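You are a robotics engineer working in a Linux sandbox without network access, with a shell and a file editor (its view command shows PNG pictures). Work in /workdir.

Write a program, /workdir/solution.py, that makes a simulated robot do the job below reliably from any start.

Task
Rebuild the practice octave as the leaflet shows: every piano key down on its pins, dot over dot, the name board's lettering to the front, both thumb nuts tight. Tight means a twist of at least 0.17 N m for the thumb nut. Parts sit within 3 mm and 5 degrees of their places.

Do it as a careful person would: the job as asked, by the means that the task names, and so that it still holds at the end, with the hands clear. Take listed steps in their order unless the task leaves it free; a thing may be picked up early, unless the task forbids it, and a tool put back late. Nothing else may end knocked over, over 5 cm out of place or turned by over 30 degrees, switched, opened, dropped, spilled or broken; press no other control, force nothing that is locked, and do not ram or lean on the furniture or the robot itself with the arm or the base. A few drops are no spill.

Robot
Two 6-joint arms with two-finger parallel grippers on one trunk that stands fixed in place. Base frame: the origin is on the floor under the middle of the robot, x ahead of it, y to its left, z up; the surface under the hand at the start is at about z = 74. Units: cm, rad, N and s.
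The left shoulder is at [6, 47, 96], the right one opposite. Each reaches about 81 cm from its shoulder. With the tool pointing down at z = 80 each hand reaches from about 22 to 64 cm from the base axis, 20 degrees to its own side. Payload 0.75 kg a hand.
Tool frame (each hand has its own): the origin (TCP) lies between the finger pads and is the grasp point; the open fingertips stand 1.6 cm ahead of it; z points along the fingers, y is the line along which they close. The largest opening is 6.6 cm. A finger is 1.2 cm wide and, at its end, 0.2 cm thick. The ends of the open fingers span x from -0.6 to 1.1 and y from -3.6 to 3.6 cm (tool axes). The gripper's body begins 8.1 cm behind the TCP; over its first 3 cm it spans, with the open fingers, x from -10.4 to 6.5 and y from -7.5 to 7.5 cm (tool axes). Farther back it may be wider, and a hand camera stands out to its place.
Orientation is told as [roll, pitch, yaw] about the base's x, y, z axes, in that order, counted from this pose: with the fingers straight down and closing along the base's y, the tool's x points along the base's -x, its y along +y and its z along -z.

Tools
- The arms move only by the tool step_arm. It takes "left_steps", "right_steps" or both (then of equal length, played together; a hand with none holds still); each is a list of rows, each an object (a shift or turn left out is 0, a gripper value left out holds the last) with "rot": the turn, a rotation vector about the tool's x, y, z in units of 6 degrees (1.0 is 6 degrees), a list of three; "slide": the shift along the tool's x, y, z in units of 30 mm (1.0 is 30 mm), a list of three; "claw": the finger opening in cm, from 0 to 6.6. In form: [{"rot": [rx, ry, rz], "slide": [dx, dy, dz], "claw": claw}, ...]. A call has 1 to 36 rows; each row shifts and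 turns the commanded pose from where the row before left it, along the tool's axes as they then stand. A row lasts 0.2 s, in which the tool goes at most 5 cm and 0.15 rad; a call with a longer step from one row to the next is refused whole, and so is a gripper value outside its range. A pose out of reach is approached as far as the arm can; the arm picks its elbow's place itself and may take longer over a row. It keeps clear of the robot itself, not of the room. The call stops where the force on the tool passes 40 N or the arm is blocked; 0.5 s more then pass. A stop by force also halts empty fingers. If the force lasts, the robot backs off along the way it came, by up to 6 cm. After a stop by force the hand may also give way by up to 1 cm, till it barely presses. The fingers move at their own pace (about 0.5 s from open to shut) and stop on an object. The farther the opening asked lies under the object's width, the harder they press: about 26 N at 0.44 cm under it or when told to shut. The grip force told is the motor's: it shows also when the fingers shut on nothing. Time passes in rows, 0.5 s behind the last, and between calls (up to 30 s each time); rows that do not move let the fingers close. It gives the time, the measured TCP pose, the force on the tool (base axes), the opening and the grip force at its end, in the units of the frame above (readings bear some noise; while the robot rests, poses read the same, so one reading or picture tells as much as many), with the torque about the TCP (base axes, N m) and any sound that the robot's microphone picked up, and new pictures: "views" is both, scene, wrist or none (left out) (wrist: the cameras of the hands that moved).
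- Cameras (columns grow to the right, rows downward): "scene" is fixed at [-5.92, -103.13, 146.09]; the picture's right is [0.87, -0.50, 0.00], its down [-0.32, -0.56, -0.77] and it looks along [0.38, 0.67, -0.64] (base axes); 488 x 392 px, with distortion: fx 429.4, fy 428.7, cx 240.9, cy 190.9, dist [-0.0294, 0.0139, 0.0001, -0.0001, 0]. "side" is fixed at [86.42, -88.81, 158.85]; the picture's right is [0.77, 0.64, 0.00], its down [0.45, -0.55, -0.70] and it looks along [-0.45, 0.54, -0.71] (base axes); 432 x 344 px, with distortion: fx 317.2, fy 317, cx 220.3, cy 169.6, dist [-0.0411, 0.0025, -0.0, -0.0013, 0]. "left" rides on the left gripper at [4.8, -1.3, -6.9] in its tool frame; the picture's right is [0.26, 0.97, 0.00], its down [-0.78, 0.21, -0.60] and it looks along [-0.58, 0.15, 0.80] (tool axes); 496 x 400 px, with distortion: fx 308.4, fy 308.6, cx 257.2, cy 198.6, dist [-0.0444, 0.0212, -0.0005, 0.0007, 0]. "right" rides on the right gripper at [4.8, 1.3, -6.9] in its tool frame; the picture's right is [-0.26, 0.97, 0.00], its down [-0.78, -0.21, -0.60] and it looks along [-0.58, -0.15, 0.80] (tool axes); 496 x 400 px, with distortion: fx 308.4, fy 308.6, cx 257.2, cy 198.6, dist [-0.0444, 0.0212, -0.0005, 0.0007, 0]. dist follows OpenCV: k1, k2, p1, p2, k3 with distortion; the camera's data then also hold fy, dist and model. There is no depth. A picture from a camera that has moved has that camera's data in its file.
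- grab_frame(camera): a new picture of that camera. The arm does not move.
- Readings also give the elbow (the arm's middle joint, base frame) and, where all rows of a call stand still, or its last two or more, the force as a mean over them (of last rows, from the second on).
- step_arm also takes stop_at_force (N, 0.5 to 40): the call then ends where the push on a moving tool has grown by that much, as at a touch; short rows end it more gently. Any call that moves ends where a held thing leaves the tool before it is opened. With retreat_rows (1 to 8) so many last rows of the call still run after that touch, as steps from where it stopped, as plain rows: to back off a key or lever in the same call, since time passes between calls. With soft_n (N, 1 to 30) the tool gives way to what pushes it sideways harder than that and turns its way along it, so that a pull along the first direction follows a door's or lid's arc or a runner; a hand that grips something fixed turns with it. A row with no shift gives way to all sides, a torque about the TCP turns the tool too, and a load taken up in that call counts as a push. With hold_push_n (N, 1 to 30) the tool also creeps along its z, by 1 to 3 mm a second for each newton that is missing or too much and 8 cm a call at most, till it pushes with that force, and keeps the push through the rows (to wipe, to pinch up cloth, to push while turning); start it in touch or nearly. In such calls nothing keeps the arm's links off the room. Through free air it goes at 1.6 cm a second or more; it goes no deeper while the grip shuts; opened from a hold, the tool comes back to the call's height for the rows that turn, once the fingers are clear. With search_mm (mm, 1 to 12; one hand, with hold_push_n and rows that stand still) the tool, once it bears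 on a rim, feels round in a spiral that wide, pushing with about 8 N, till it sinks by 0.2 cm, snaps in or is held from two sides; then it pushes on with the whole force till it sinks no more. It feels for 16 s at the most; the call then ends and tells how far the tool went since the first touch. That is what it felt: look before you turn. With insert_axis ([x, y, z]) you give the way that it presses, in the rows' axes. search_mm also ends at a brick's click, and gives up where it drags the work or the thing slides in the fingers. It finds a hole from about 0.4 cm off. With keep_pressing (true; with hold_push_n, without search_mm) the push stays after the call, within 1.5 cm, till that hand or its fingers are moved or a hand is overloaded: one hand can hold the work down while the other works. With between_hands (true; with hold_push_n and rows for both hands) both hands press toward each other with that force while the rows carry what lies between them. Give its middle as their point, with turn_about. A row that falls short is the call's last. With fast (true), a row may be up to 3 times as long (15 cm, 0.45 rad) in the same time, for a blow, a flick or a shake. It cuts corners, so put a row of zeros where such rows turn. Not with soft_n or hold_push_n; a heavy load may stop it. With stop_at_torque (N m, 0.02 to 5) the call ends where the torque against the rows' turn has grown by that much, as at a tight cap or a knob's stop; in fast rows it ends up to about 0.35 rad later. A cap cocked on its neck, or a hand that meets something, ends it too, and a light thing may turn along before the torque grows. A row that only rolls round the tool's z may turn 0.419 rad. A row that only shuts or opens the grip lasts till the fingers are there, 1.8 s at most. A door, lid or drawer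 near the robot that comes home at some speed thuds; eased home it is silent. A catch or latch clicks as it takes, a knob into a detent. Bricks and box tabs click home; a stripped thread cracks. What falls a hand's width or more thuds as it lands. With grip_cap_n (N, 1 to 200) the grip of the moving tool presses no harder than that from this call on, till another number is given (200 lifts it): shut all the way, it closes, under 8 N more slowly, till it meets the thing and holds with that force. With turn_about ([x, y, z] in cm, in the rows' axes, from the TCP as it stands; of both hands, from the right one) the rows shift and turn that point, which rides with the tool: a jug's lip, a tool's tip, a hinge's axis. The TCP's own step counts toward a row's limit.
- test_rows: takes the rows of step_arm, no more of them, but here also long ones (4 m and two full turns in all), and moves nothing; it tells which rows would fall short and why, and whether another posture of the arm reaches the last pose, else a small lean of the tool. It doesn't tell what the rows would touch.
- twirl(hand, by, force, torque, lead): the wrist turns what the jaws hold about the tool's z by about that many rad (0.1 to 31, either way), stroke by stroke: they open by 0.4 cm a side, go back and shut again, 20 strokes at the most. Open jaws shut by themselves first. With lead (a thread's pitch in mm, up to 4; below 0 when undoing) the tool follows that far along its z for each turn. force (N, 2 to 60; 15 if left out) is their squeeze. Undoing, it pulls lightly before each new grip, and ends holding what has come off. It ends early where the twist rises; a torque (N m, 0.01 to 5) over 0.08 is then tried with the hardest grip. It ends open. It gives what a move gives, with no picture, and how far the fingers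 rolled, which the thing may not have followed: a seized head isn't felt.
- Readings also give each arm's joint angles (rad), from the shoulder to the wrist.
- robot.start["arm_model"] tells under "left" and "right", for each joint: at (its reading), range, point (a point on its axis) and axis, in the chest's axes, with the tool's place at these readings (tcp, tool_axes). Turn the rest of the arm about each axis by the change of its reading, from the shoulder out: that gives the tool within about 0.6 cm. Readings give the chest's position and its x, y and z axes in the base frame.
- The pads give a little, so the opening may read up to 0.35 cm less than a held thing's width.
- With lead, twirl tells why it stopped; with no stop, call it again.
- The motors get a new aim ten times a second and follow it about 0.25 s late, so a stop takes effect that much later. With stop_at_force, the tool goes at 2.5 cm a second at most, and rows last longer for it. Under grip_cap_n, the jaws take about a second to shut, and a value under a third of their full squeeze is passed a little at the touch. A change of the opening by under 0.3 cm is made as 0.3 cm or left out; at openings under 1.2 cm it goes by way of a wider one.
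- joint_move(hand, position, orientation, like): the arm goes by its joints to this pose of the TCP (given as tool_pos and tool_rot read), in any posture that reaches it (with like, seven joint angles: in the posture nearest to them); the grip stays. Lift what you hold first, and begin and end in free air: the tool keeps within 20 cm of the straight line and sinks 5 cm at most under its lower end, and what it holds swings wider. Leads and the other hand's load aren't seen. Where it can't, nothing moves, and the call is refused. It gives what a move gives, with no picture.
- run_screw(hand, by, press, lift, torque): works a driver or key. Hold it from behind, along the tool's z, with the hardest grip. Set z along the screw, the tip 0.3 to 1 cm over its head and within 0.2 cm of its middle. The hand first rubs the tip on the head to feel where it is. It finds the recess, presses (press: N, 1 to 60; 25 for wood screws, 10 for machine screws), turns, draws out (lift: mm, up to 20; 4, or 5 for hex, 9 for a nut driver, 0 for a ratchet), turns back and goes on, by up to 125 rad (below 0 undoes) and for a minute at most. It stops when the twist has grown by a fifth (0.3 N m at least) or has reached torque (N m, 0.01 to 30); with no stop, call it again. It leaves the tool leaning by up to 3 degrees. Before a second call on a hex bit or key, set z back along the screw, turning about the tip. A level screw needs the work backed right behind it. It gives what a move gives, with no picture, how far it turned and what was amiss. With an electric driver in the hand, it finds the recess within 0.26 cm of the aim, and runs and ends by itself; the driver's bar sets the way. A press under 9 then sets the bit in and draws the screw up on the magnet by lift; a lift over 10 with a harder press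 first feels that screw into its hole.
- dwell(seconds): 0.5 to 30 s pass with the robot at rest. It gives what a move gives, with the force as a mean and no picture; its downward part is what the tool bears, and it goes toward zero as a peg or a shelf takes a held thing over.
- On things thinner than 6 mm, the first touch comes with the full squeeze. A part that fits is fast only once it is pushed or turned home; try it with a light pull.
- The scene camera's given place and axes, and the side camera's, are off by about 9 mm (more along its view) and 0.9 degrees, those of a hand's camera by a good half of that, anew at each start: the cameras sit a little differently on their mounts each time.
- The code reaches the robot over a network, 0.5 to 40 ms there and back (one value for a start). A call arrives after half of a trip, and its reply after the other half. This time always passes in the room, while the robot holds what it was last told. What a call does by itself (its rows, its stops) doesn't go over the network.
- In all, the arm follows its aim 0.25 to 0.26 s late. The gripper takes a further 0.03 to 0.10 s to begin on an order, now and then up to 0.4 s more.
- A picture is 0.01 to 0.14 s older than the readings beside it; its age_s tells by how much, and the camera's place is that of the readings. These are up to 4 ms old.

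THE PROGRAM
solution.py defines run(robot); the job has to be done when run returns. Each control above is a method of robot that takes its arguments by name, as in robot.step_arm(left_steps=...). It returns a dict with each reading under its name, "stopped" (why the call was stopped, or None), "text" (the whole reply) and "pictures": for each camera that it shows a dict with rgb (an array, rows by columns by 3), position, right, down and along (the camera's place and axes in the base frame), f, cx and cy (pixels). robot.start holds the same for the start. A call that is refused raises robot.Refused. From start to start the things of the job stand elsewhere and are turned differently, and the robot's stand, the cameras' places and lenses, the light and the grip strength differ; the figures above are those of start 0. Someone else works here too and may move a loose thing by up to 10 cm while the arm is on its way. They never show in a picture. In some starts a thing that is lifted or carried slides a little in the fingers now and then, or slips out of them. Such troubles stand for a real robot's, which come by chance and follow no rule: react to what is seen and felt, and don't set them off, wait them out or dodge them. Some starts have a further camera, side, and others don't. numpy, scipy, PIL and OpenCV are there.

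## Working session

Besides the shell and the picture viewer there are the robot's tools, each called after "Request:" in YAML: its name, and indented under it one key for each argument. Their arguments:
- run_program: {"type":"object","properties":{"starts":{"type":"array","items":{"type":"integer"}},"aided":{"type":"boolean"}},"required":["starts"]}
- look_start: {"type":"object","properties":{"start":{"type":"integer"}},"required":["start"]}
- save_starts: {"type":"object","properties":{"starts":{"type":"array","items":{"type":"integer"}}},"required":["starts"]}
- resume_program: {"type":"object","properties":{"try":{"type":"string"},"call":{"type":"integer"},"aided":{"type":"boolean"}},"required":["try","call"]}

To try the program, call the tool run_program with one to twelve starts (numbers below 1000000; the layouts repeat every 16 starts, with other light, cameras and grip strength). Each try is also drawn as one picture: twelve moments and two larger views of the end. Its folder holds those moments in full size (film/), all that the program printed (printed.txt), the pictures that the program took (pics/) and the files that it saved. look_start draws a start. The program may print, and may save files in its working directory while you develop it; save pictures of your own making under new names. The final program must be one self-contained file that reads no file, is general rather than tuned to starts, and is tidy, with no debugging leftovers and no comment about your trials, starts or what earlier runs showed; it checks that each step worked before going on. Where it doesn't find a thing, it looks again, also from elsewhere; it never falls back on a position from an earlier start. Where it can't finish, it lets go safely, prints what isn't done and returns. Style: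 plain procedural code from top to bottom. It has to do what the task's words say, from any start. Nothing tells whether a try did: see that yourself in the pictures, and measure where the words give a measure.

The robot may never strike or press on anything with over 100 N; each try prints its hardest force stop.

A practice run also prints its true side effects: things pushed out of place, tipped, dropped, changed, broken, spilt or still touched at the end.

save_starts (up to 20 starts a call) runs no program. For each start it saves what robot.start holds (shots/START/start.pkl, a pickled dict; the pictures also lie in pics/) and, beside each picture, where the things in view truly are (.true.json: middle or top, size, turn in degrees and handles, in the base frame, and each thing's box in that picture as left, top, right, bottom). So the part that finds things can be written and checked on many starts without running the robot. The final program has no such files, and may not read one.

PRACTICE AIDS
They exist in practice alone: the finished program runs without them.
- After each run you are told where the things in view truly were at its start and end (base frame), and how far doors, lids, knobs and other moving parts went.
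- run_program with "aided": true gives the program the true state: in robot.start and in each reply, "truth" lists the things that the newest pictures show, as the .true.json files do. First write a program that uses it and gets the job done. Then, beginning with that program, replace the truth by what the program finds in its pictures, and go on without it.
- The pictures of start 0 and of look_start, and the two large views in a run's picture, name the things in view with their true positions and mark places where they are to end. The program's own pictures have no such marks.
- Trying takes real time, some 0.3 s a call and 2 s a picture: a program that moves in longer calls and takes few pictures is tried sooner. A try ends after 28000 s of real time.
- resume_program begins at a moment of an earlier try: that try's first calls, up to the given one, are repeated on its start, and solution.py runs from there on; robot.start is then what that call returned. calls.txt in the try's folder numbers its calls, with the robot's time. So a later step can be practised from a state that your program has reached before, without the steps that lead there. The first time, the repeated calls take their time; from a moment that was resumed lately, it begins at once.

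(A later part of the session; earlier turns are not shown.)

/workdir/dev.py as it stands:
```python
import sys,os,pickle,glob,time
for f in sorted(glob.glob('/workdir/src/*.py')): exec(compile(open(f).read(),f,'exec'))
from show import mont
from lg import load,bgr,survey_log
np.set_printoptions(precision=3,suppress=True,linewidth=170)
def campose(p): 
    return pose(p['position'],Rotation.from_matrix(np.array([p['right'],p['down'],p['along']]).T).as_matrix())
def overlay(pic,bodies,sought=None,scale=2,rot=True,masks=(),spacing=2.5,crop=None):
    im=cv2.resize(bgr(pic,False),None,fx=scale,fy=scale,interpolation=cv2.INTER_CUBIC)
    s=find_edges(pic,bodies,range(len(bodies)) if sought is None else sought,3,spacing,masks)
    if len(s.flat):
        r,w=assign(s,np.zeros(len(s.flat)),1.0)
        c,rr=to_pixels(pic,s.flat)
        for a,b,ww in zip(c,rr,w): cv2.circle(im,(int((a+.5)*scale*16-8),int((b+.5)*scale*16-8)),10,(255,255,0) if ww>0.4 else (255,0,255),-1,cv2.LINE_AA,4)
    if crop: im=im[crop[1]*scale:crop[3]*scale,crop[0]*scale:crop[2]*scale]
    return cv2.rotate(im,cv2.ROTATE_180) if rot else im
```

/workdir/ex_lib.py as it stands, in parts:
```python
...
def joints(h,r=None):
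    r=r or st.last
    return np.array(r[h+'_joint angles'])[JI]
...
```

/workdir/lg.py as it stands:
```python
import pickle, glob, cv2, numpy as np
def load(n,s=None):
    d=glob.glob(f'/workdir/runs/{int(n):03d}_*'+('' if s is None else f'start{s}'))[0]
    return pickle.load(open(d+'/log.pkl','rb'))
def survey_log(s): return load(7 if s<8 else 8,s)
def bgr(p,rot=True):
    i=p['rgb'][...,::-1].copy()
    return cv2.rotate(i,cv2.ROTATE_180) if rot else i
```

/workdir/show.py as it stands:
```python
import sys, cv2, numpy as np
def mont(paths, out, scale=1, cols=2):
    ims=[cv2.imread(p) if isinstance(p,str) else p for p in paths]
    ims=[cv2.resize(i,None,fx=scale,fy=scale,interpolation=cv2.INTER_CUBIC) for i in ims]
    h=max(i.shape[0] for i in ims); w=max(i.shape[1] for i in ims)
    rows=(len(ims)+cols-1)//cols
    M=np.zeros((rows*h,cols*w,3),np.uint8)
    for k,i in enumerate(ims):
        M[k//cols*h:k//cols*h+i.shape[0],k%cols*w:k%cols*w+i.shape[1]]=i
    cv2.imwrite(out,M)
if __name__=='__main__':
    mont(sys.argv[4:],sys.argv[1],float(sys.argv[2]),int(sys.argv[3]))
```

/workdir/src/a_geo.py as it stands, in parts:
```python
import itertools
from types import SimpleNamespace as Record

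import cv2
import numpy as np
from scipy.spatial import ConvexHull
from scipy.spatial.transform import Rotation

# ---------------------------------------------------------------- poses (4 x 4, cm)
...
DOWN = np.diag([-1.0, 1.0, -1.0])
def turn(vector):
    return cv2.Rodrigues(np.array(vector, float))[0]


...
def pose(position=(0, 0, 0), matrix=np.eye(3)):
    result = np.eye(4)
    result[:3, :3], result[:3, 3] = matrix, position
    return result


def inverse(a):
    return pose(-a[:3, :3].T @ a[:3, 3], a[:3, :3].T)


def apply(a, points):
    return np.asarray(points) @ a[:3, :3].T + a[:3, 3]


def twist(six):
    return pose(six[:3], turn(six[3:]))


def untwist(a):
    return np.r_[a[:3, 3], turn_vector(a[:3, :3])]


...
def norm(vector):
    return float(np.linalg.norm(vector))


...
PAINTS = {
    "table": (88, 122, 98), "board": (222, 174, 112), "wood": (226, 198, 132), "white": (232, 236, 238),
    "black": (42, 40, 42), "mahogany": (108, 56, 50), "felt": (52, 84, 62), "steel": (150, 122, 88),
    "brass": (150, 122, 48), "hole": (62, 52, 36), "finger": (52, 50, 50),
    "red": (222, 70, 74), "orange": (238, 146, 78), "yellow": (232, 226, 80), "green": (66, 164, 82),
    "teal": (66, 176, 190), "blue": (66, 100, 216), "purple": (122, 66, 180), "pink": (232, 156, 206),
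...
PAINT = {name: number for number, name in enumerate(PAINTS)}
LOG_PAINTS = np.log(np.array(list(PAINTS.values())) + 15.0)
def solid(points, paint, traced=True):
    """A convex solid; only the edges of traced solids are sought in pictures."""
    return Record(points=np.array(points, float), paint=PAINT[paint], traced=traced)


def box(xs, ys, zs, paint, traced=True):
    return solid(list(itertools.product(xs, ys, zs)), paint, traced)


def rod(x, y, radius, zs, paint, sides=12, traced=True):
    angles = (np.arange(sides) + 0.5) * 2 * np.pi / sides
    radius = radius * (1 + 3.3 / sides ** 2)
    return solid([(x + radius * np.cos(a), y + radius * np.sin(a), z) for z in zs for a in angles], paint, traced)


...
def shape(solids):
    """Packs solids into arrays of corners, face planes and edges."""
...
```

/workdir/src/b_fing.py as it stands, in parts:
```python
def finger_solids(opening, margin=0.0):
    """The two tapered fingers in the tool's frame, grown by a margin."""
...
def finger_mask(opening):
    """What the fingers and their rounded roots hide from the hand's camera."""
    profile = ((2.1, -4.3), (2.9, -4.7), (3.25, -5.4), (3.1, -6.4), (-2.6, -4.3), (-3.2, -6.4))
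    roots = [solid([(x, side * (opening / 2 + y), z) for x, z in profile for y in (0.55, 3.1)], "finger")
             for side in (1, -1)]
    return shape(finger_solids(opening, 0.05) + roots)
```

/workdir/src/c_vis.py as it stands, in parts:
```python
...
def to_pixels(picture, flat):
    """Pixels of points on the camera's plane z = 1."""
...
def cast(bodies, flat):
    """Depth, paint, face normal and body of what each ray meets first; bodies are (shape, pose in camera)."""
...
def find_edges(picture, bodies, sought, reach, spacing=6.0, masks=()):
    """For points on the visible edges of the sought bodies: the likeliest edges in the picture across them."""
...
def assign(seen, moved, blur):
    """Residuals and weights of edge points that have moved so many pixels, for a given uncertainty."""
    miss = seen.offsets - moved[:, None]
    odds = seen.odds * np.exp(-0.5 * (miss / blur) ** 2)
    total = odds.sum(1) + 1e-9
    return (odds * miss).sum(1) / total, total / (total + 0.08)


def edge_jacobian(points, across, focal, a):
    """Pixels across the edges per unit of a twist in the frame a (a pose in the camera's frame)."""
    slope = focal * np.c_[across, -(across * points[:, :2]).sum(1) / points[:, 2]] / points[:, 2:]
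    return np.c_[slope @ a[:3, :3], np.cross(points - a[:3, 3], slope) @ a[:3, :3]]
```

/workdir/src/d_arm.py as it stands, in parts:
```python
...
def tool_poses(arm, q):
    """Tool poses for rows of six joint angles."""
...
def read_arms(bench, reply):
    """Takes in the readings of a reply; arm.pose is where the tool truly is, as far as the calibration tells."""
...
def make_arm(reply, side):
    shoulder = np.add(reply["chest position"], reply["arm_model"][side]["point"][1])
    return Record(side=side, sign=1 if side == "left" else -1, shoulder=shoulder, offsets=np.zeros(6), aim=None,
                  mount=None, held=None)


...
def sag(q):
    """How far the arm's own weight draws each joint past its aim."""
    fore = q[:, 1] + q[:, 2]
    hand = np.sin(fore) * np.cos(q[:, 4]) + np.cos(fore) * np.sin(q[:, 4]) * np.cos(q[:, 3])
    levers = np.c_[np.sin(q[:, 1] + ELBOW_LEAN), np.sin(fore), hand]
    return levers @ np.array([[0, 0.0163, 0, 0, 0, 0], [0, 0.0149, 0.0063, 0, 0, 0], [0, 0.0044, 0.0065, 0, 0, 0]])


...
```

View /workdir/tmp/a.png

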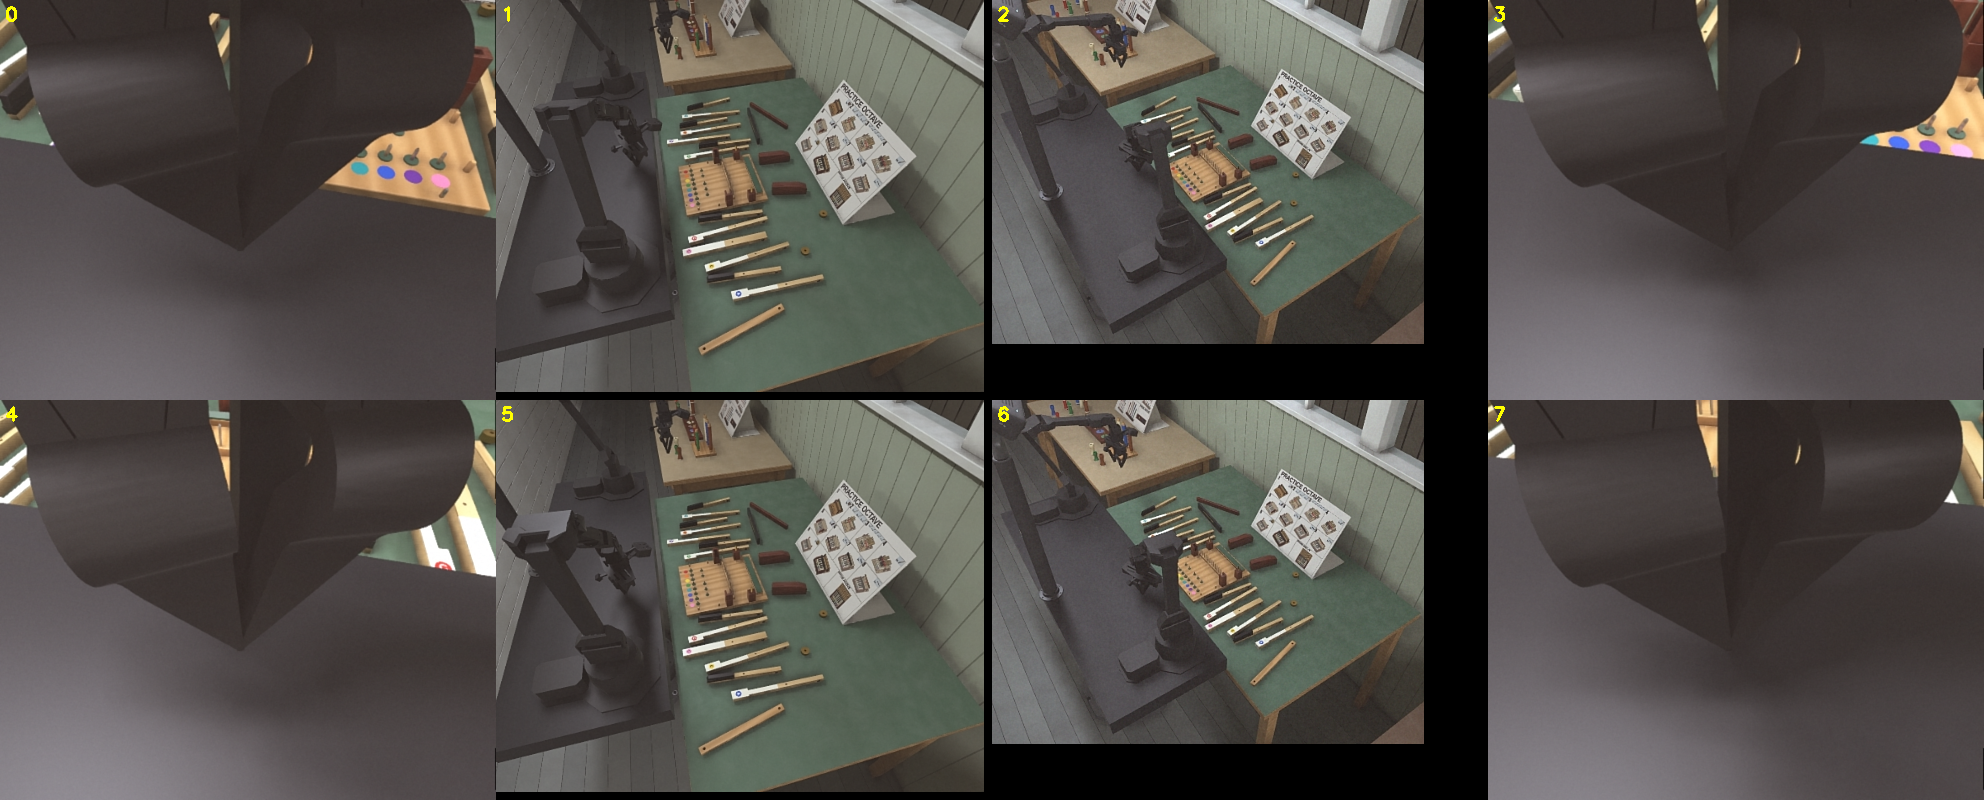

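```bash
cd /workdir
python - <<'E'
p='/workdir/src/a_geo.py'; s=open(p).read()
s=s.replace("from types import SimpleNamespace as Record\n","")
s=s.replace('''from scipy.spatial import ConvexHull
from scipy.spatial.transform import Rotation
''','''from scipy.optimize import linear_sum_assignment
from scipy.spatial import ConvexHull
from scipy.spatial.transform import Rotation


class Record:
    def __init__(self, **fields):
        self.__dict__.update(fields)

''')
s=s.replace('''def untwist(a):''','''def flat_pose(x, y, z, yaw):
    return pose((x, y, z), turn(Z * yaw))


def yaw_of(a):
    return np.arctan2(a[1, 0], a[0, 0])


def untwist(a):''')
open(p,'w').write(s)
E
cat > src/b_parts.py <<'E'


# ---------------------------------------------------------------- the octave: x to the back, y to the left, z up

TABLE = 74.0
SHADE = 0.13  # the lowest edge of a thing is lost in its own shadow
BOARD = 1.5
KEY_BED = BOARD + 1.15
BALANCE_X = 15.2
WHITE_KEYS = {"red": 0.49, "orange": 0.0, "yellow": -0.49, "green": 0.49, "teal": 0.165, "blue": -0.165,
              "purple": -0.49, "pink": 0.0}  # dot colour: how far the tail lies off the head's middle
WHITE_YS = (3.5 - np.arange(8)) * 2.35
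BLACK_YS = (7.285, 4.465, 0.335, -2.35, -5.037)
SIDE_Y = 10.74
STUD_X, STUD_FOOT, STUD_TOP = 21.0, BOARD + 3.9, BOARD + 6.03


def frame_solids():
    solids = [box((-1.37, 26.5), (-11.89, 11.89), (SHADE, BOARD), "board"),
              box((14.75, 15.65), (-9.33, 9.33), (BOARD, KEY_BED), "board"),
              box((23.25, 25.55), (-9.42, 9.42), (BOARD, BOARD + 1.03), "board"),
              box((23.27, 25.53), (-9.4, 9.4), (BOARD + 1.03, BOARD + 1.05), "felt")]
    for (colour, tail), y in zip(WHITE_KEYS.items(), WHITE_YS):
        solids.append(rod(1.0, y, 0.8, (BOARD - 0.02, BOARD + 0.005), colour, 16))
    fronts = [(3.0, y, 0.7, y + tail) for tail, y in zip(WHITE_KEYS.values(), WHITE_YS)]
    for x, y, felt, tail_y in fronts + [(6.8, y, 0.6, y) for y in BLACK_YS]:
        solids += [rod(x, y, felt, (BOARD, BOARD + 0.08), "felt", 16),
                   rod(x, y, 0.17, (BOARD + 0.08, BOARD + 1.3), "steel"),
                   rod(BALANCE_X, tail_y, 0.177, (KEY_BED, BOARD + 3.75), "steel")]
    for side in (1, -1):
        post = (side * 9.57, side * 11.91)
        solids += [rod(x, side * SIDE_Y, 0.3, (BOARD, BOARD + 0.91), "board") for x in (2.8, 9.8)]
        solids += [rod(-0.8, side * 8.0, 0.2, (BOARD, BOARD + 0.65), "steel"),
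                   box((12.13, 14.27), post, (BOARD, BOARD + 3.2), "mahogany"),
                   box((12.13, 12.61), post, (BOARD + 3.2, BOARD + 5.78), "mahogany"),
                   box((13.79, 14.27), post, (BOARD + 3.2, BOARD + 5.78), "mahogany"),
                   box((12.61, 13.79), (side * 11.22, post[1]), (BOARD + 3.2, BOARD + 5.78), "mahogany"),
                   box((19.82, 22.17), post, (BOARD, STUD_FOOT), "mahogany"),
                   rod(STUD_X, side * SIDE_Y, 0.27, (STUD_FOOT, STUD_TOP), "brass")]
    return solids


def mark(x, y, radius, z, paint):
    return rod(x, y, radius, (z - 0.02, z + 0.005), paint, 16 if radius > 0.5 else 12)


def white_key_solids(colour):
    y = WHITE_KEYS[colour]
    head = (-1.12, 1.12)
    tail = head if colour == "pink" else (y - 0.635, y + 0.635)
    return [box((-13, -8.48), head, (SHADE, 1.79), "wood"), box((-8.48, 13), tail, (SHADE, 1.79), "wood"),
            box((-13, -8.48), head, (1.79, 1.8), "white"), box((-8.48, -0.21), tail, (1.79, 1.8), "white"),
            mark(-11.17, 0, 0.79, 1.8, colour), mark(BALANCE_X - 13, y, 0.23, 1.79, "hole")]


def black_key_solids():
    sides = (-0.62, 0.62)
    cap = [(x, y, 1.8) for x in (-10.63, -2.85) for y in (-0.58, 0.58)]
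    cap += [(x, y, 2.95) for x in (-10.09, -2.86) for y in (-0.505, 0.505)]
    return [box((-10.65, -2.85), sides, (SHADE, 0.83), "wood"), box((-2.85, 10.62), sides, (SHADE, 1.79), "wood"),
            box((-10.65, -2.85), sides, (0.83, 1.8), "black"), solid(cap, "black"), mark(-0.15, 0, 0.23, 1.79, "hole")]


def cheek_solids():
    profile = ((-5.95, SHADE), (5.95, SHADE), (5.95, 4.4), (-2.97, 4.4), (-5.95, 2.98))
    return [solid([(x, y, z) for x, z in profile for y in (-1.185, 1.185)], "mahogany")]


def bar_solids(length, width, height, paint):
    return [box((-length / 2, length / 2), (-width / 2, width / 2), (SHADE, height), paint)]


def rail_solids():
    return bar_solids(23.8, 1.75, 1.2, "board") + [mark(x, 0, 0.34, 1.2, "hole") for x in (SIDE_Y, -SIDE_Y)]


def nut_solids():
    return [rod(0, 0, 1.235, (SHADE, 1.45), "brass", 16), mark(0, 0, 0.32, 1.45, "hole")]


def make_part(name, kind, solids, place):
    """A part has its origin in the middle of its underside; place is where it belongs on the frame."""
    return Record(name=name, kind=kind, form=shape(solids), place=place, pose=None, holder=None, fitted=False)


def make_parts():
    """The parts in the leaflet's order."""
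    across = np.pi / 2
    parts = [make_part(colour + " key", "wide" if colour == "pink" else "white", white_key_solids(colour),
                       flat_pose(13.0, y, KEY_BED, 0)) for colour, y in zip(WHITE_KEYS, WHITE_YS)]
    parts += [make_part("black key", "black", black_key_solids(), flat_pose(15.35, y, KEY_BED, 0)) for y in BLACK_YS]
    parts += [make_part("cheek block", "cheek", cheek_solids(), flat_pose(6.0, y, BOARD, 0)) for y in (SIDE_Y, -SIDE_Y)]
    parts += [make_part("front strip", "strip", bar_solids(23.8, 1.08, 2.15, "mahogany"), flat_pose(-0.8, 0, BOARD, across)),
              make_part("name board", "name", bar_solids(22.16, 1.02, 3.35, "black"), flat_pose(13.2, 0, BOARD + 3.2, across)),
              make_part("rail", "rail", rail_solids(), flat_pose(STUD_X, 0, STUD_FOOT, across))]
    parts += [make_part("thumb nut", "nut", nut_solids(), flat_pose(STUD_X, y, STUD_FOOT + 1.2, 0)) for y in (SIDE_Y, -SIDE_Y)]
    return parts
E
cat > src/e_fit.py <<'E'


# ---------------------------------------------------------------- fitting cameras and things to pictures

WIDE = ((40, 18), (28, 12), (18, 7), (10, 4), (6, 2), (4, 1))  # pixels: how far to seek edges, and how sure they are
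MEDIUM, FINE = WIDE[2:], WIDE[4:]
OFFSET_SPREAD = np.array([0.025, 0.012, 0.012, 0.05, 0.02, 0.03])
CAMERA_SPREAD = np.array([0.15, 0.15, 0.15, 0.004, 0.004, 0.004])


def lying(shift, yaw):
    """The spread of a pose that can only slide and turn on what it lies on."""
    return np.array([shift, shift, 1e-3, 1e-4, 1e-4, yaw])


def take_shot(bench, arm):
    """The picture of this hand's camera in the last reply."""
    return Record(picture=bench.reply["pictures"][arm.side], arm=arm, joints=arm.joints, slack=np.zeros(6),
                  masks=[(finger_mask(arm.opening), inverse(arm.mount))])


def camera_pose(shot):
    return tool_poses(shot.arm, shot.joints[None] + shot.arm.offsets)[0] @ shot.arm.mount @ twist(shot.slack)


def camera_jacobian(shot):
    """The camera's twist per unit of each joint's offset."""
    poses = tool_poses(shot.arm, shot.joints + shot.arm.offsets + 1e-4 * np.eye(7, 6, -1)) @ shot.arm.mount
    return np.array([untwist(inverse(poses[0]) @ a) for a in poses[1:]]).T / 1e-4


def in_view(form, a):
    corners = apply(a, list(itertools.product(*zip(form.low, form.high))))
    walls = np.array([[1, 0, 0.9], [-1, 0, 0.9], [0, 1, 0.72], [0, -1, 0.72]])
    return (corners @ walls.T > 0).any(0).all()


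def bodies_in(shot, things):
    """Those of the things that may show in a shot, and their shapes and poses in the camera's frame."""
    view = inverse(camera_pose(shot))
    placed = {thing: inverse(shot.arm.mount) @ thing.grip if thing.holder is shot.arm else view @ thing.pose
              for thing in things if thing.pose is not None}
    shown = [thing for thing, a in placed.items() if in_view(thing.form, a)]
    return shown, [(thing.form, placed[thing]) for thing in shown]


def refine(shots, things, spreads, schedule, arms=(), slack=CAMERA_SPREAD):
    """Shifts the cameras, the things named in spreads and the arms' joint offsets till the edges match.

    Gives for each thing the share of its clear edge points that were found, and their number.
    """
    unknowns = [*arms, *shots, *spreads]
    columns = {unknown: np.arange(6) + 6 * n for n, unknown in enumerate(unknowns)}
    firmness = np.concatenate([OFFSET_SPREAD] * len(arms) + [slack] * len(shots) + list(spreads.values())) ** -2.0
    strayed = np.concatenate([arm.offsets for arm in arms] + [shot.slack for shot in shots] + [np.zeros(6)] * len(spreads))
    for reach, blur in schedule:
        terms = []
        for shot in shots:
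            shown, bodies = bodies_in(shot, things)
            if not shown:
                continue
            seen = find_edges(shot.picture, bodies, range(len(bodies)), reach, masks=shot.masks)
            focal = shot.picture["f"]
            standing = np.array([thing.holder is not shot.arm for thing in shown])[seen.body, None]
            blocks = {shot: -edge_jacobian(seen.points, seen.across, focal, np.eye(4)) * standing}
            if shot.arm in arms:
                blocks[shot.arm] = blocks[shot] @ camera_jacobian(shot)
            for n, thing in enumerate(shown):
                if thing in spreads:
                    blocks[thing] = edge_jacobian(seen.points, seen.across, focal, bodies[n][1]) * (seen.body == n)[:, None]
            terms.append((seen, shown, np.hstack(list(blocks.values())), np.concatenate([columns[k] for k in blocks])))
        step = np.zeros(len(firmness))
        for spread in np.geomspace(blur, blur / 2, 5):
            normal, pull = np.diag(firmness), -firmness * (strayed + step)
            for seen, shown, jacobian, where in terms:
                miss, seen.found = assign(seen, jacobian @ step[where], spread)
                weighted = jacobian.T * seen.found / (4 * spread ** 2 + 1)
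                normal[np.ix_(where, where)] += weighted @ jacobian
                pull[where] += weighted @ miss
            step += np.linalg.solve(normal, pull)
        strayed += step
        for arm in arms:
            arm.offsets = strayed[columns[arm]]
        for shot in shots:
            shot.slack = strayed[columns[shot]]
        for thing in spreads:
            thing.pose = thing.pose @ twist(step[columns[thing]])
            if thing.holder:
                thing.grip = thing.grip @ twist(step[columns[thing]])
    found = {thing: [] for thing in things}
    for seen, shown, jacobian, where in terms:
        for n, thing in enumerate(shown):
            found[thing].extend(seen.found[(seen.body == n) & seen.clear & seen.inside])
    return {thing: Record(share=sum(values) / max(len(values), 1), count=len(values)) for thing, values in found.items()}


def find_mount(bench, arm):
    """Where the hand's camera truly sits, from the fingers' edges in its picture."""
    picture = bench.reply["pictures"][arm.side]
    axes = Rotation.from_matrix(np.array([picture["right"], picture["down"], picture["along"]]).T).as_matrix()
    told = mount = inverse(arm.read) @ pose(picture["position"], axes)
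    fingers = shape(finger_solids(arm.opening))
    firmness = np.diag(0.5 / np.repeat([0.4, 0.01], 3) ** 2)
    for reach, blur in ((45, 20), *WIDE[1:]):
        seen = find_edges(picture, [(fingers, inverse(mount))], [0], reach, 4.0)
        useful = seen.clear & seen.inside & (apply(mount, seen.points)[:, 2] > -3.6)
        jacobian = -edge_jacobian(seen.points, seen.across, picture["f"], np.eye(4))
        strayed, step = untwist(inverse(told) @ mount), np.zeros(6)
        for spread in np.geomspace(blur, blur / 2, 8):
            miss, found = assign(seen, jacobian @ step, spread)
            weighted = jacobian.T * found * useful / (4 * max(spread, 0.7) ** 2)
            step += np.linalg.solve(weighted @ jacobian + firmness, weighted @ miss - firmness @ (strayed + step))
        mount = mount @ twist(step)
    arm.mount = mount
    return found[useful].mean()
E
cat > t_mount.py <<'E'
from dev import *
for st in range(16):
    s,L=survey_log(st)
    bench=Record(arms=[make_arm(s,h) for h in('right','left')])
    for a in bench.arms:
        out=[]
        for r in [s]+[e['r'] for e in L if e['tag']=='view' and a.side in e['r']['pictures']][:5]:
            read_arms(bench,r); q=find_mount(bench,a); out.append(np.r_[untwist(a.mount),q])
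        out=np.array(out); print(st,a.side,(out[0]-np.median(out,0))[:6]*[10,10,10,1e3,1e3,1e3],out.std(0)[:6]*[10,10,10,1e3,1e3,1e3],out[:,6].round(2))
E
time python t_mount.py
```

```text
0 right [ 0.002 -0.011 -0.001 -0.277  0.219 -0.078] [0.035 0.033 0.046 0.548 0.555 0.367] [0.63 0.67 0.7  0.65 0.46 0.42]
0 left [ 0.005  0.008  0.062  0.321 -0.556 -0.112] [0.066 0.05  0.026 0.749 0.53  0.185] [0.61 0.55 0.59 0.72 0.68 0.4 ]
1 right [ 0.006 -0.022  0.054 -0.672  0.344 -0.098] [0.89  0.369 2.155 1.89  0.983 0.695] [0.59 0.35 0.59 0.69 0.65 0.37]
1 left [ 0.001  0.009  0.008  0.195 -0.482 -0.024] [0.025 0.035 0.048 0.164 0.578 0.178] [0.51 0.48 0.66 0.64 0.58 0.55]
2 right [-0.001 -0.001  0.009  0.075 -0.013 -0.   ] [0.047 0.053 0.048 0.828 0.344 0.327] [0.67 0.5  0.69 0.74 0.6  0.45]
2 left [-0.005 -0.058 -0.037 -0.293  0.43  -0.246] [0.03  0.073 0.036 0.646 0.683 0.328] [0.54 0.44 0.6  0.61 0.64 0.48]
3 right [-0.018  0.027  0.04   0.169 -0.124  0.225] [0.023 0.042 0.036 0.374 0.512 0.214] [0.63 0.56 0.74 0.81 0.54 0.39]
3 left [-0.004 -0.021  0.011 -0.04   0.072 -0.09 ] [0.017 0.032 0.036 0.393 0.43  0.071] [0.61 0.54 0.62 0.67 0.65 0.58]
4 right [  2.404  -2.449  -7.757   4.844  10.82  -14.254] [0.883 1.264 2.907 2.622 4.078 7.089] [0.47 0.49 0.67 0.75 0.7  0.3 ]
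4 left [ 0.016  0.001  0.018 -0.052 -0.313 -0.517] [0.023 0.018 0.035 0.302 0.31  0.296] [0.6  0.69 0.8  0.6  0.42 0.5 ]
5 right [ 0.004  0.012  0.015 -0.109 -0.004  0.065] [0.02  0.035 0.043 0.263 0.582 0.207] [0.55 0.53 0.77 0.78 0.62 0.49]
5 left [-0.03  -0.035  0.039  0.072  0.295 -0.559] [0.015 0.041 0.026 0.362 0.347 0.289] [0.47 0.55 0.62 0.68 0.62 0.53]
6 right [-0.027 -0.017 -0.032  0.066  0.601  0.322] [0.029 0.027 0.021 0.49  0.373 0.269] [0.57 0.53 0.71 0.72 0.62 0.45]
6 left [-0.004  0.043  0.016  0.749 -0.177  0.027] [0.038 0.038 0.018 0.318 0.532 0.232] [0.55 0.52 0.59 0.66 0.53 0.51]
7 right [ 0.004 -0.039  0.016 -0.533  0.187 -0.142] [2.829 0.552 5.898 2.376 4.632 5.408] [0.7  0.34 0.55 0.74 0.64 0.52]
7 left [ 0.01  -0.045  0.024 -0.321 -0.124 -0.681] [0.017 0.042 0.014 0.32  0.383 0.29 ] [0.57 0.51 0.65 0.71 0.67 0.5 ]
8 right [ 0.     0.051  0.071  0.061 -0.575 -0.107] [0.032 0.057 0.084 0.398 0.748 0.462] [0.56 0.43 0.62 0.7  0.6  0.4 ]
8 left [-0.002  0.043 -0.001  0.487 -0.218  0.256] [0.028 0.063 0.078 0.707 0.504 0.224] [0.57 0.55 0.6  0.75 0.56 0.53]
9 right [ 0.046 -0.095  0.002 -1.448  0.307 -0.5  ] [0.03  0.058 0.039 0.753 0.61  0.242] [0.57 0.55 0.76 0.82 0.57 0.48]
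9 left [ 0.067  0.041  0.084  0.018 -1.057 -0.343] [0.04  0.071 0.038 0.296 0.929 0.288] [0.55 0.57 0.62 0.68 0.61 0.52]
10 right [ 0.01  -0.024 -0.025 -0.302  0.614 -0.097] [0.025 0.03  0.03  0.482 0.44  0.204] [0.65 0.62 0.7  0.79 0.54 0.5 ]
10 left [-0.035  0.088 -0.043  1.302  0.033  0.206] [0.023 0.04  0.047 0.582 0.393 0.266] [0.47 0.51 0.66 0.7  0.54 0.56]
11 right [ 0.03  -0.041  0.004 -0.485  0.086 -0.419] [0.027 0.044 0.021 0.547 0.354 0.296] [0.63 0.66 0.79 0.61 0.46 0.54]
11 left [-0.002 -0.006  0.003  0.029  0.072 -0.079] [0.01  0.021 0.019 0.204 0.258 0.165] [0.55 0.5  0.61 0.75 0.57 0.54]
12 right [ 0.009 -0.086 -0.004 -0.762  0.636 -0.244] [0.011 0.046 0.033 0.52  0.389 0.203] [0.48 0.56 0.61 0.84 0.66 0.41]
12 left [-0.017 -0.021  0.003 -0.082  0.151 -0.189] [0.035 0.075 0.029 0.417 0.72  0.422] [0.5  0.64 0.75 0.67 0.51 0.36]
13 right [ 0.016 -0.004  0.019 -0.199 -0.369 -0.021] [0.022 0.037 0.06  0.661 0.22  0.189] [0.42 0.47 0.51 0.75 0.7  0.49]
13 left [ 0.021 -0.014  0.006 -0.029 -0.374  0.063] [0.033 0.061 0.034 0.756 0.539 0.444] [0.54 0.56 0.61 0.55 0.46 0.53]
14 right [ 0.016 -0.019  0.069 -0.325 -0.097 -0.203] [0.027 0.045 0.028 0.596 0.252 0.358] [0.62 0.53 0.68 0.7  0.53 0.49]
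14 left [-0.024 -0.003 -0.003  0.35   0.179 -0.07 ] [0.896 0.379 2.511 1.358 1.781 0.377] [0.5  0.38 0.52 0.66 0.69 0.47]
15 right [ 0.071 -0.016  0.004 -1.196 -0.62  -0.243] [0.031 0.011 0.009 0.541 0.317 0.144] [0.56 0.58 0.76 0.72 0.56 0.5 ]
15 left [ -2.047   5.419   7.126  12.14  -14.32   24.575] [ 2.287  2.887  6.172  5.593  7.625 12.856] [0.53 0.36 0.67 0.79 0.67 0.38]
real	0m6.366s
user	0m6.304s
sys	0m0.146s
```

```bash
cd /workdir; python - <<'E'
p='/workdir/src/e_fit.py'; s=open(p).read()
i=s.index('def find_mount'); s=s[:i]+'''def mount_in(shot):
    """Where the hand's camera sits on the tool, from the fingers' edges in one of its pictures."""
    picture, fingers = shot.picture, shape(finger_solids(shot.opening))
    axes = Rotation.from_matrix(np.array([picture["right"], picture["down"], picture["along"]]).T).as_matrix()
    told = mount = inverse(tool_poses(shot.arm, shot.joints[None])[0]) @ pose(picture["position"], axes)
    firmness = np.diag(0.5 / np.repeat([0.4, 0.01], 3) ** 2)
    for reach, blur in ((45, 20), *WIDE[1:]):
        seen = find_edges(picture, [(fingers, inverse(mount))], [0], reach, 4.0)
        useful = seen.clear & seen.inside & (apply(mount, seen.points)[:, 2] > -3.6)
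        jacobian = -edge_jacobian(seen.points, seen.across, picture["f"], np.eye(4))
        strayed, step = untwist(inverse(told) @ mount), np.zeros(6)
        for spread in np.geomspace(blur, blur / 2, 8):
            miss, found = assign(seen, jacobian @ step, spread)
            weighted = jacobian.T * found * useful / (4 * max(spread, 0.7) ** 2)
            step += np.linalg.solve(weighted @ jacobian + firmness, weighted @ miss - firmness @ (strayed + step))
        mount = mount @ twist(step)
    return untwist(mount)
'''
s=s.replace('''joints=arm.joints, slack=np.zeros(6),
                  masks=[(finger_mask(arm.opening), inverse(arm.mount))])''','''joints=arm.joints, opening=arm.opening,
                  fingers=finger_mask(arm.opening), slack=np.zeros(6))''')
s=s.replace("reach, masks=shot.masks)","reach, masks=[(shot.fingers, inverse(shot.arm.mount))])")
open(p,'w').write(s)
E
cat > src/f_find.py <<'E'


# ---------------------------------------------------------------- finding things on maps seen from above

CELL = 0.3
MAP_XS, MAP_YS = np.arange(-6, 104, CELL), np.arange(-102, 78, CELL)
SEARCHED = ((12, 86), (-84, 60))
TINT_AXES = np.array([[1, 1, 1], [1, -1, 0], [1, 1, -2]]) / np.array([[3], [1], [2]])
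TINT_SPREADS = {"table": (0.4, 0.09, 0.09), "white": (0.25, 0.07, 0.1), "black": (0.4, 0.08, 0.1),
                "mahogany": (0.35, 0.15, 0.13), "felt": (0.3, 0.1, 0.1)}


def tints(shot):
    """A picture's brightness and two hues, evened out by the colour of the table in it."""
    logs = np.log(cv2.GaussianBlur(shot.picture["rgb"], (0, 0), 0.7).astype(np.float32) + 15)
    sample = logs[::4, ::4].reshape(-1, 3)
    green = sample[(sample[:, 1] > sample[:, 0] + 0.1) & (sample[:, 1] > sample[:, 2] + 0.03)]
    cast_off = np.median(green, axis=0) - LOG_PAINTS[PAINT["table"]] if len(green) > 200 else 0
    return ((logs - cast_off) @ TINT_AXES.T).astype(np.float32)


def likeness(tint, paint):
    miss = (tint - TINT_AXES @ LOG_PAINTS[PAINT[paint]]) / TINT_SPREADS.get(paint, (0.3, 0.12, 0.2))
    return (1 / (1 + np.exp(np.minimum(0.5 * (miss ** 2).sum(-1), 30) - 3.5))).astype(np.float32)


def open_pixels(shot):
    """Where the picture is not hidden by the fingers."""
    clear = np.ones(shot.picture["rgb"].shape[:2], np.float32)
    for corners in apply(inverse(shot.arm.mount), shot.fingers.corners):
        flat = corners[:, :2] / np.maximum(corners[:, 2:], 0.3)
        outline = flat * shot.picture["f"] + (shot.picture["cx"], shot.picture["cy"])
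        cv2.fillConvexPoly(clear, cv2.convexHull(outline.astype(np.int32)), 0)
    return cv2.erode(clear, np.ones((11, 11)))


def make_maps(shots, layers):
    """For each (height, paint): how much each cell at that height looks like the paint; the table counts if any shot shows it."""
    shape_of_map = (len(layers), len(MAP_XS), len(MAP_YS))
    total, weight = np.zeros(shape_of_map, np.float32), np.zeros(shape_of_map, np.float32)
    for shot in shots:
        tint, clear, camera = tints(shot), open_pixels(shot), camera_pose(shot)
        alike = {paint: likeness(tint, paint) for paint in {paint for height, paint in layers}}
        near = np.s_[max(np.searchsorted(MAP_XS, camera[0, 3] - 45), 0):np.searchsorted(MAP_XS, camera[0, 3] + 45),
                     max(np.searchsorted(MAP_YS, camera[1, 3] - 45), 0):np.searchsorted(MAP_YS, camera[1, 3] + 45)]
        xs, ys = np.meshgrid(MAP_XS[near[0]], MAP_YS[near[1]], indexing="ij")
        for level in {height for height, paint in layers}:
            points = apply(inverse(camera), np.dstack([xs, ys, np.full(xs.shape, level)]))
            pixels = to_pixels(shot.picture, points[..., :2] / np.maximum(points[..., 2:], 0.1))
            seen = cv2.remap(clear, *pixels, cv2.INTER_NEAREST)
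            steep = seen * ((camera[2, 3] - level) / np.linalg.norm(points, axis=2)) ** 4
            for n, (height, paint) in enumerate(layers):
                if height == level:
                    value = cv2.remap(alike[paint], *pixels, cv2.INTER_LINEAR)
                    if paint == "table":
                        total[n][near], weight[n] = np.maximum(total[n][near], value * seen), 1
                    else:
                        total[n][near] += value * steep
                        weight[n][near] += steep
    return total / (weight + 1e-3)


def stencil(form, spacing, floor):
    """Points on a shape's top and around it: their places, their layers on the maps and their weights."""
    spans = [np.linspace(low + 0.25, high - 0.25, max(int((high - low) / spacing), 2) // 2 * 2 + 1)
             for low, high in zip(form.low[:2], form.high[:2])]
    spans = [np.r_[span[0] - 0.85, span, span[-1] + 0.85] for span in spans]
    points = np.array(list(itertools.product(*spans)))
    met = cast([(form, pose((0, 0, 900), DOWN))], points * [-1, 1] / 900)
    inside = met.body == 0
    nearest = np.linalg.norm(points[:, None] - points[inside], axis=2).argmin(1)
    heights = np.round((900 - met.depth[inside][nearest]) / 0.6) * 0.6
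    layers = [(round(floor + height, 1), list(PAINTS)[paint]) for height, paint in zip(heights, met.paint)]
    return Record(points=points, layers=layers, weights=np.where(inside, 0.65 / inside.sum(), 0.35 / (~inside).sum()))
E
cat > t_find.py <<'E'
from dev import *
def survey(st):
    s,L=survey_log(st)
    bench=Record(arms=[make_arm(s,h) for h in('right','left')]); shots=[]
    for e in L:
        if e['tag']=='view':
            read_arms(bench,e['r'])
            shots+=[take_shot(bench,a) for a in bench.arms if a.side in e['r']['pictures'] and len(e['args'][a.side+'_steps'])<36]
    for a in bench.arms: a.mount=twist(np.median([mount_in(x) for x in shots if x.arm is a],0))
    return s,bench,shots
if __name__=='__main__':
    ims=[]
    for st in (1,6,12):
        s,bench,shots=survey(st); t=time.time()
        M=make_maps(shots,[(75.8,p) for p in('table','wood','white','black','mahogany','brass')]); print(time.time()-t)
        M=M[:,60:300,60:540][:,::-1,::-1]
        ims+=[(np.dstack([M[2],M[0],M[1]])*255).astype(np.uint8),(np.dstack([M[3],M[5],M[4]])*255).astype(np.uint8)]
    mont(ims,'tmp/a.png',2,2)
E
time python t_find.py
```

```text
0.9072802066802979
0.8057446479797363
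0.7622847557067871
real	0m4.492s
user	0m4.425s
sys	0m0.253s
```

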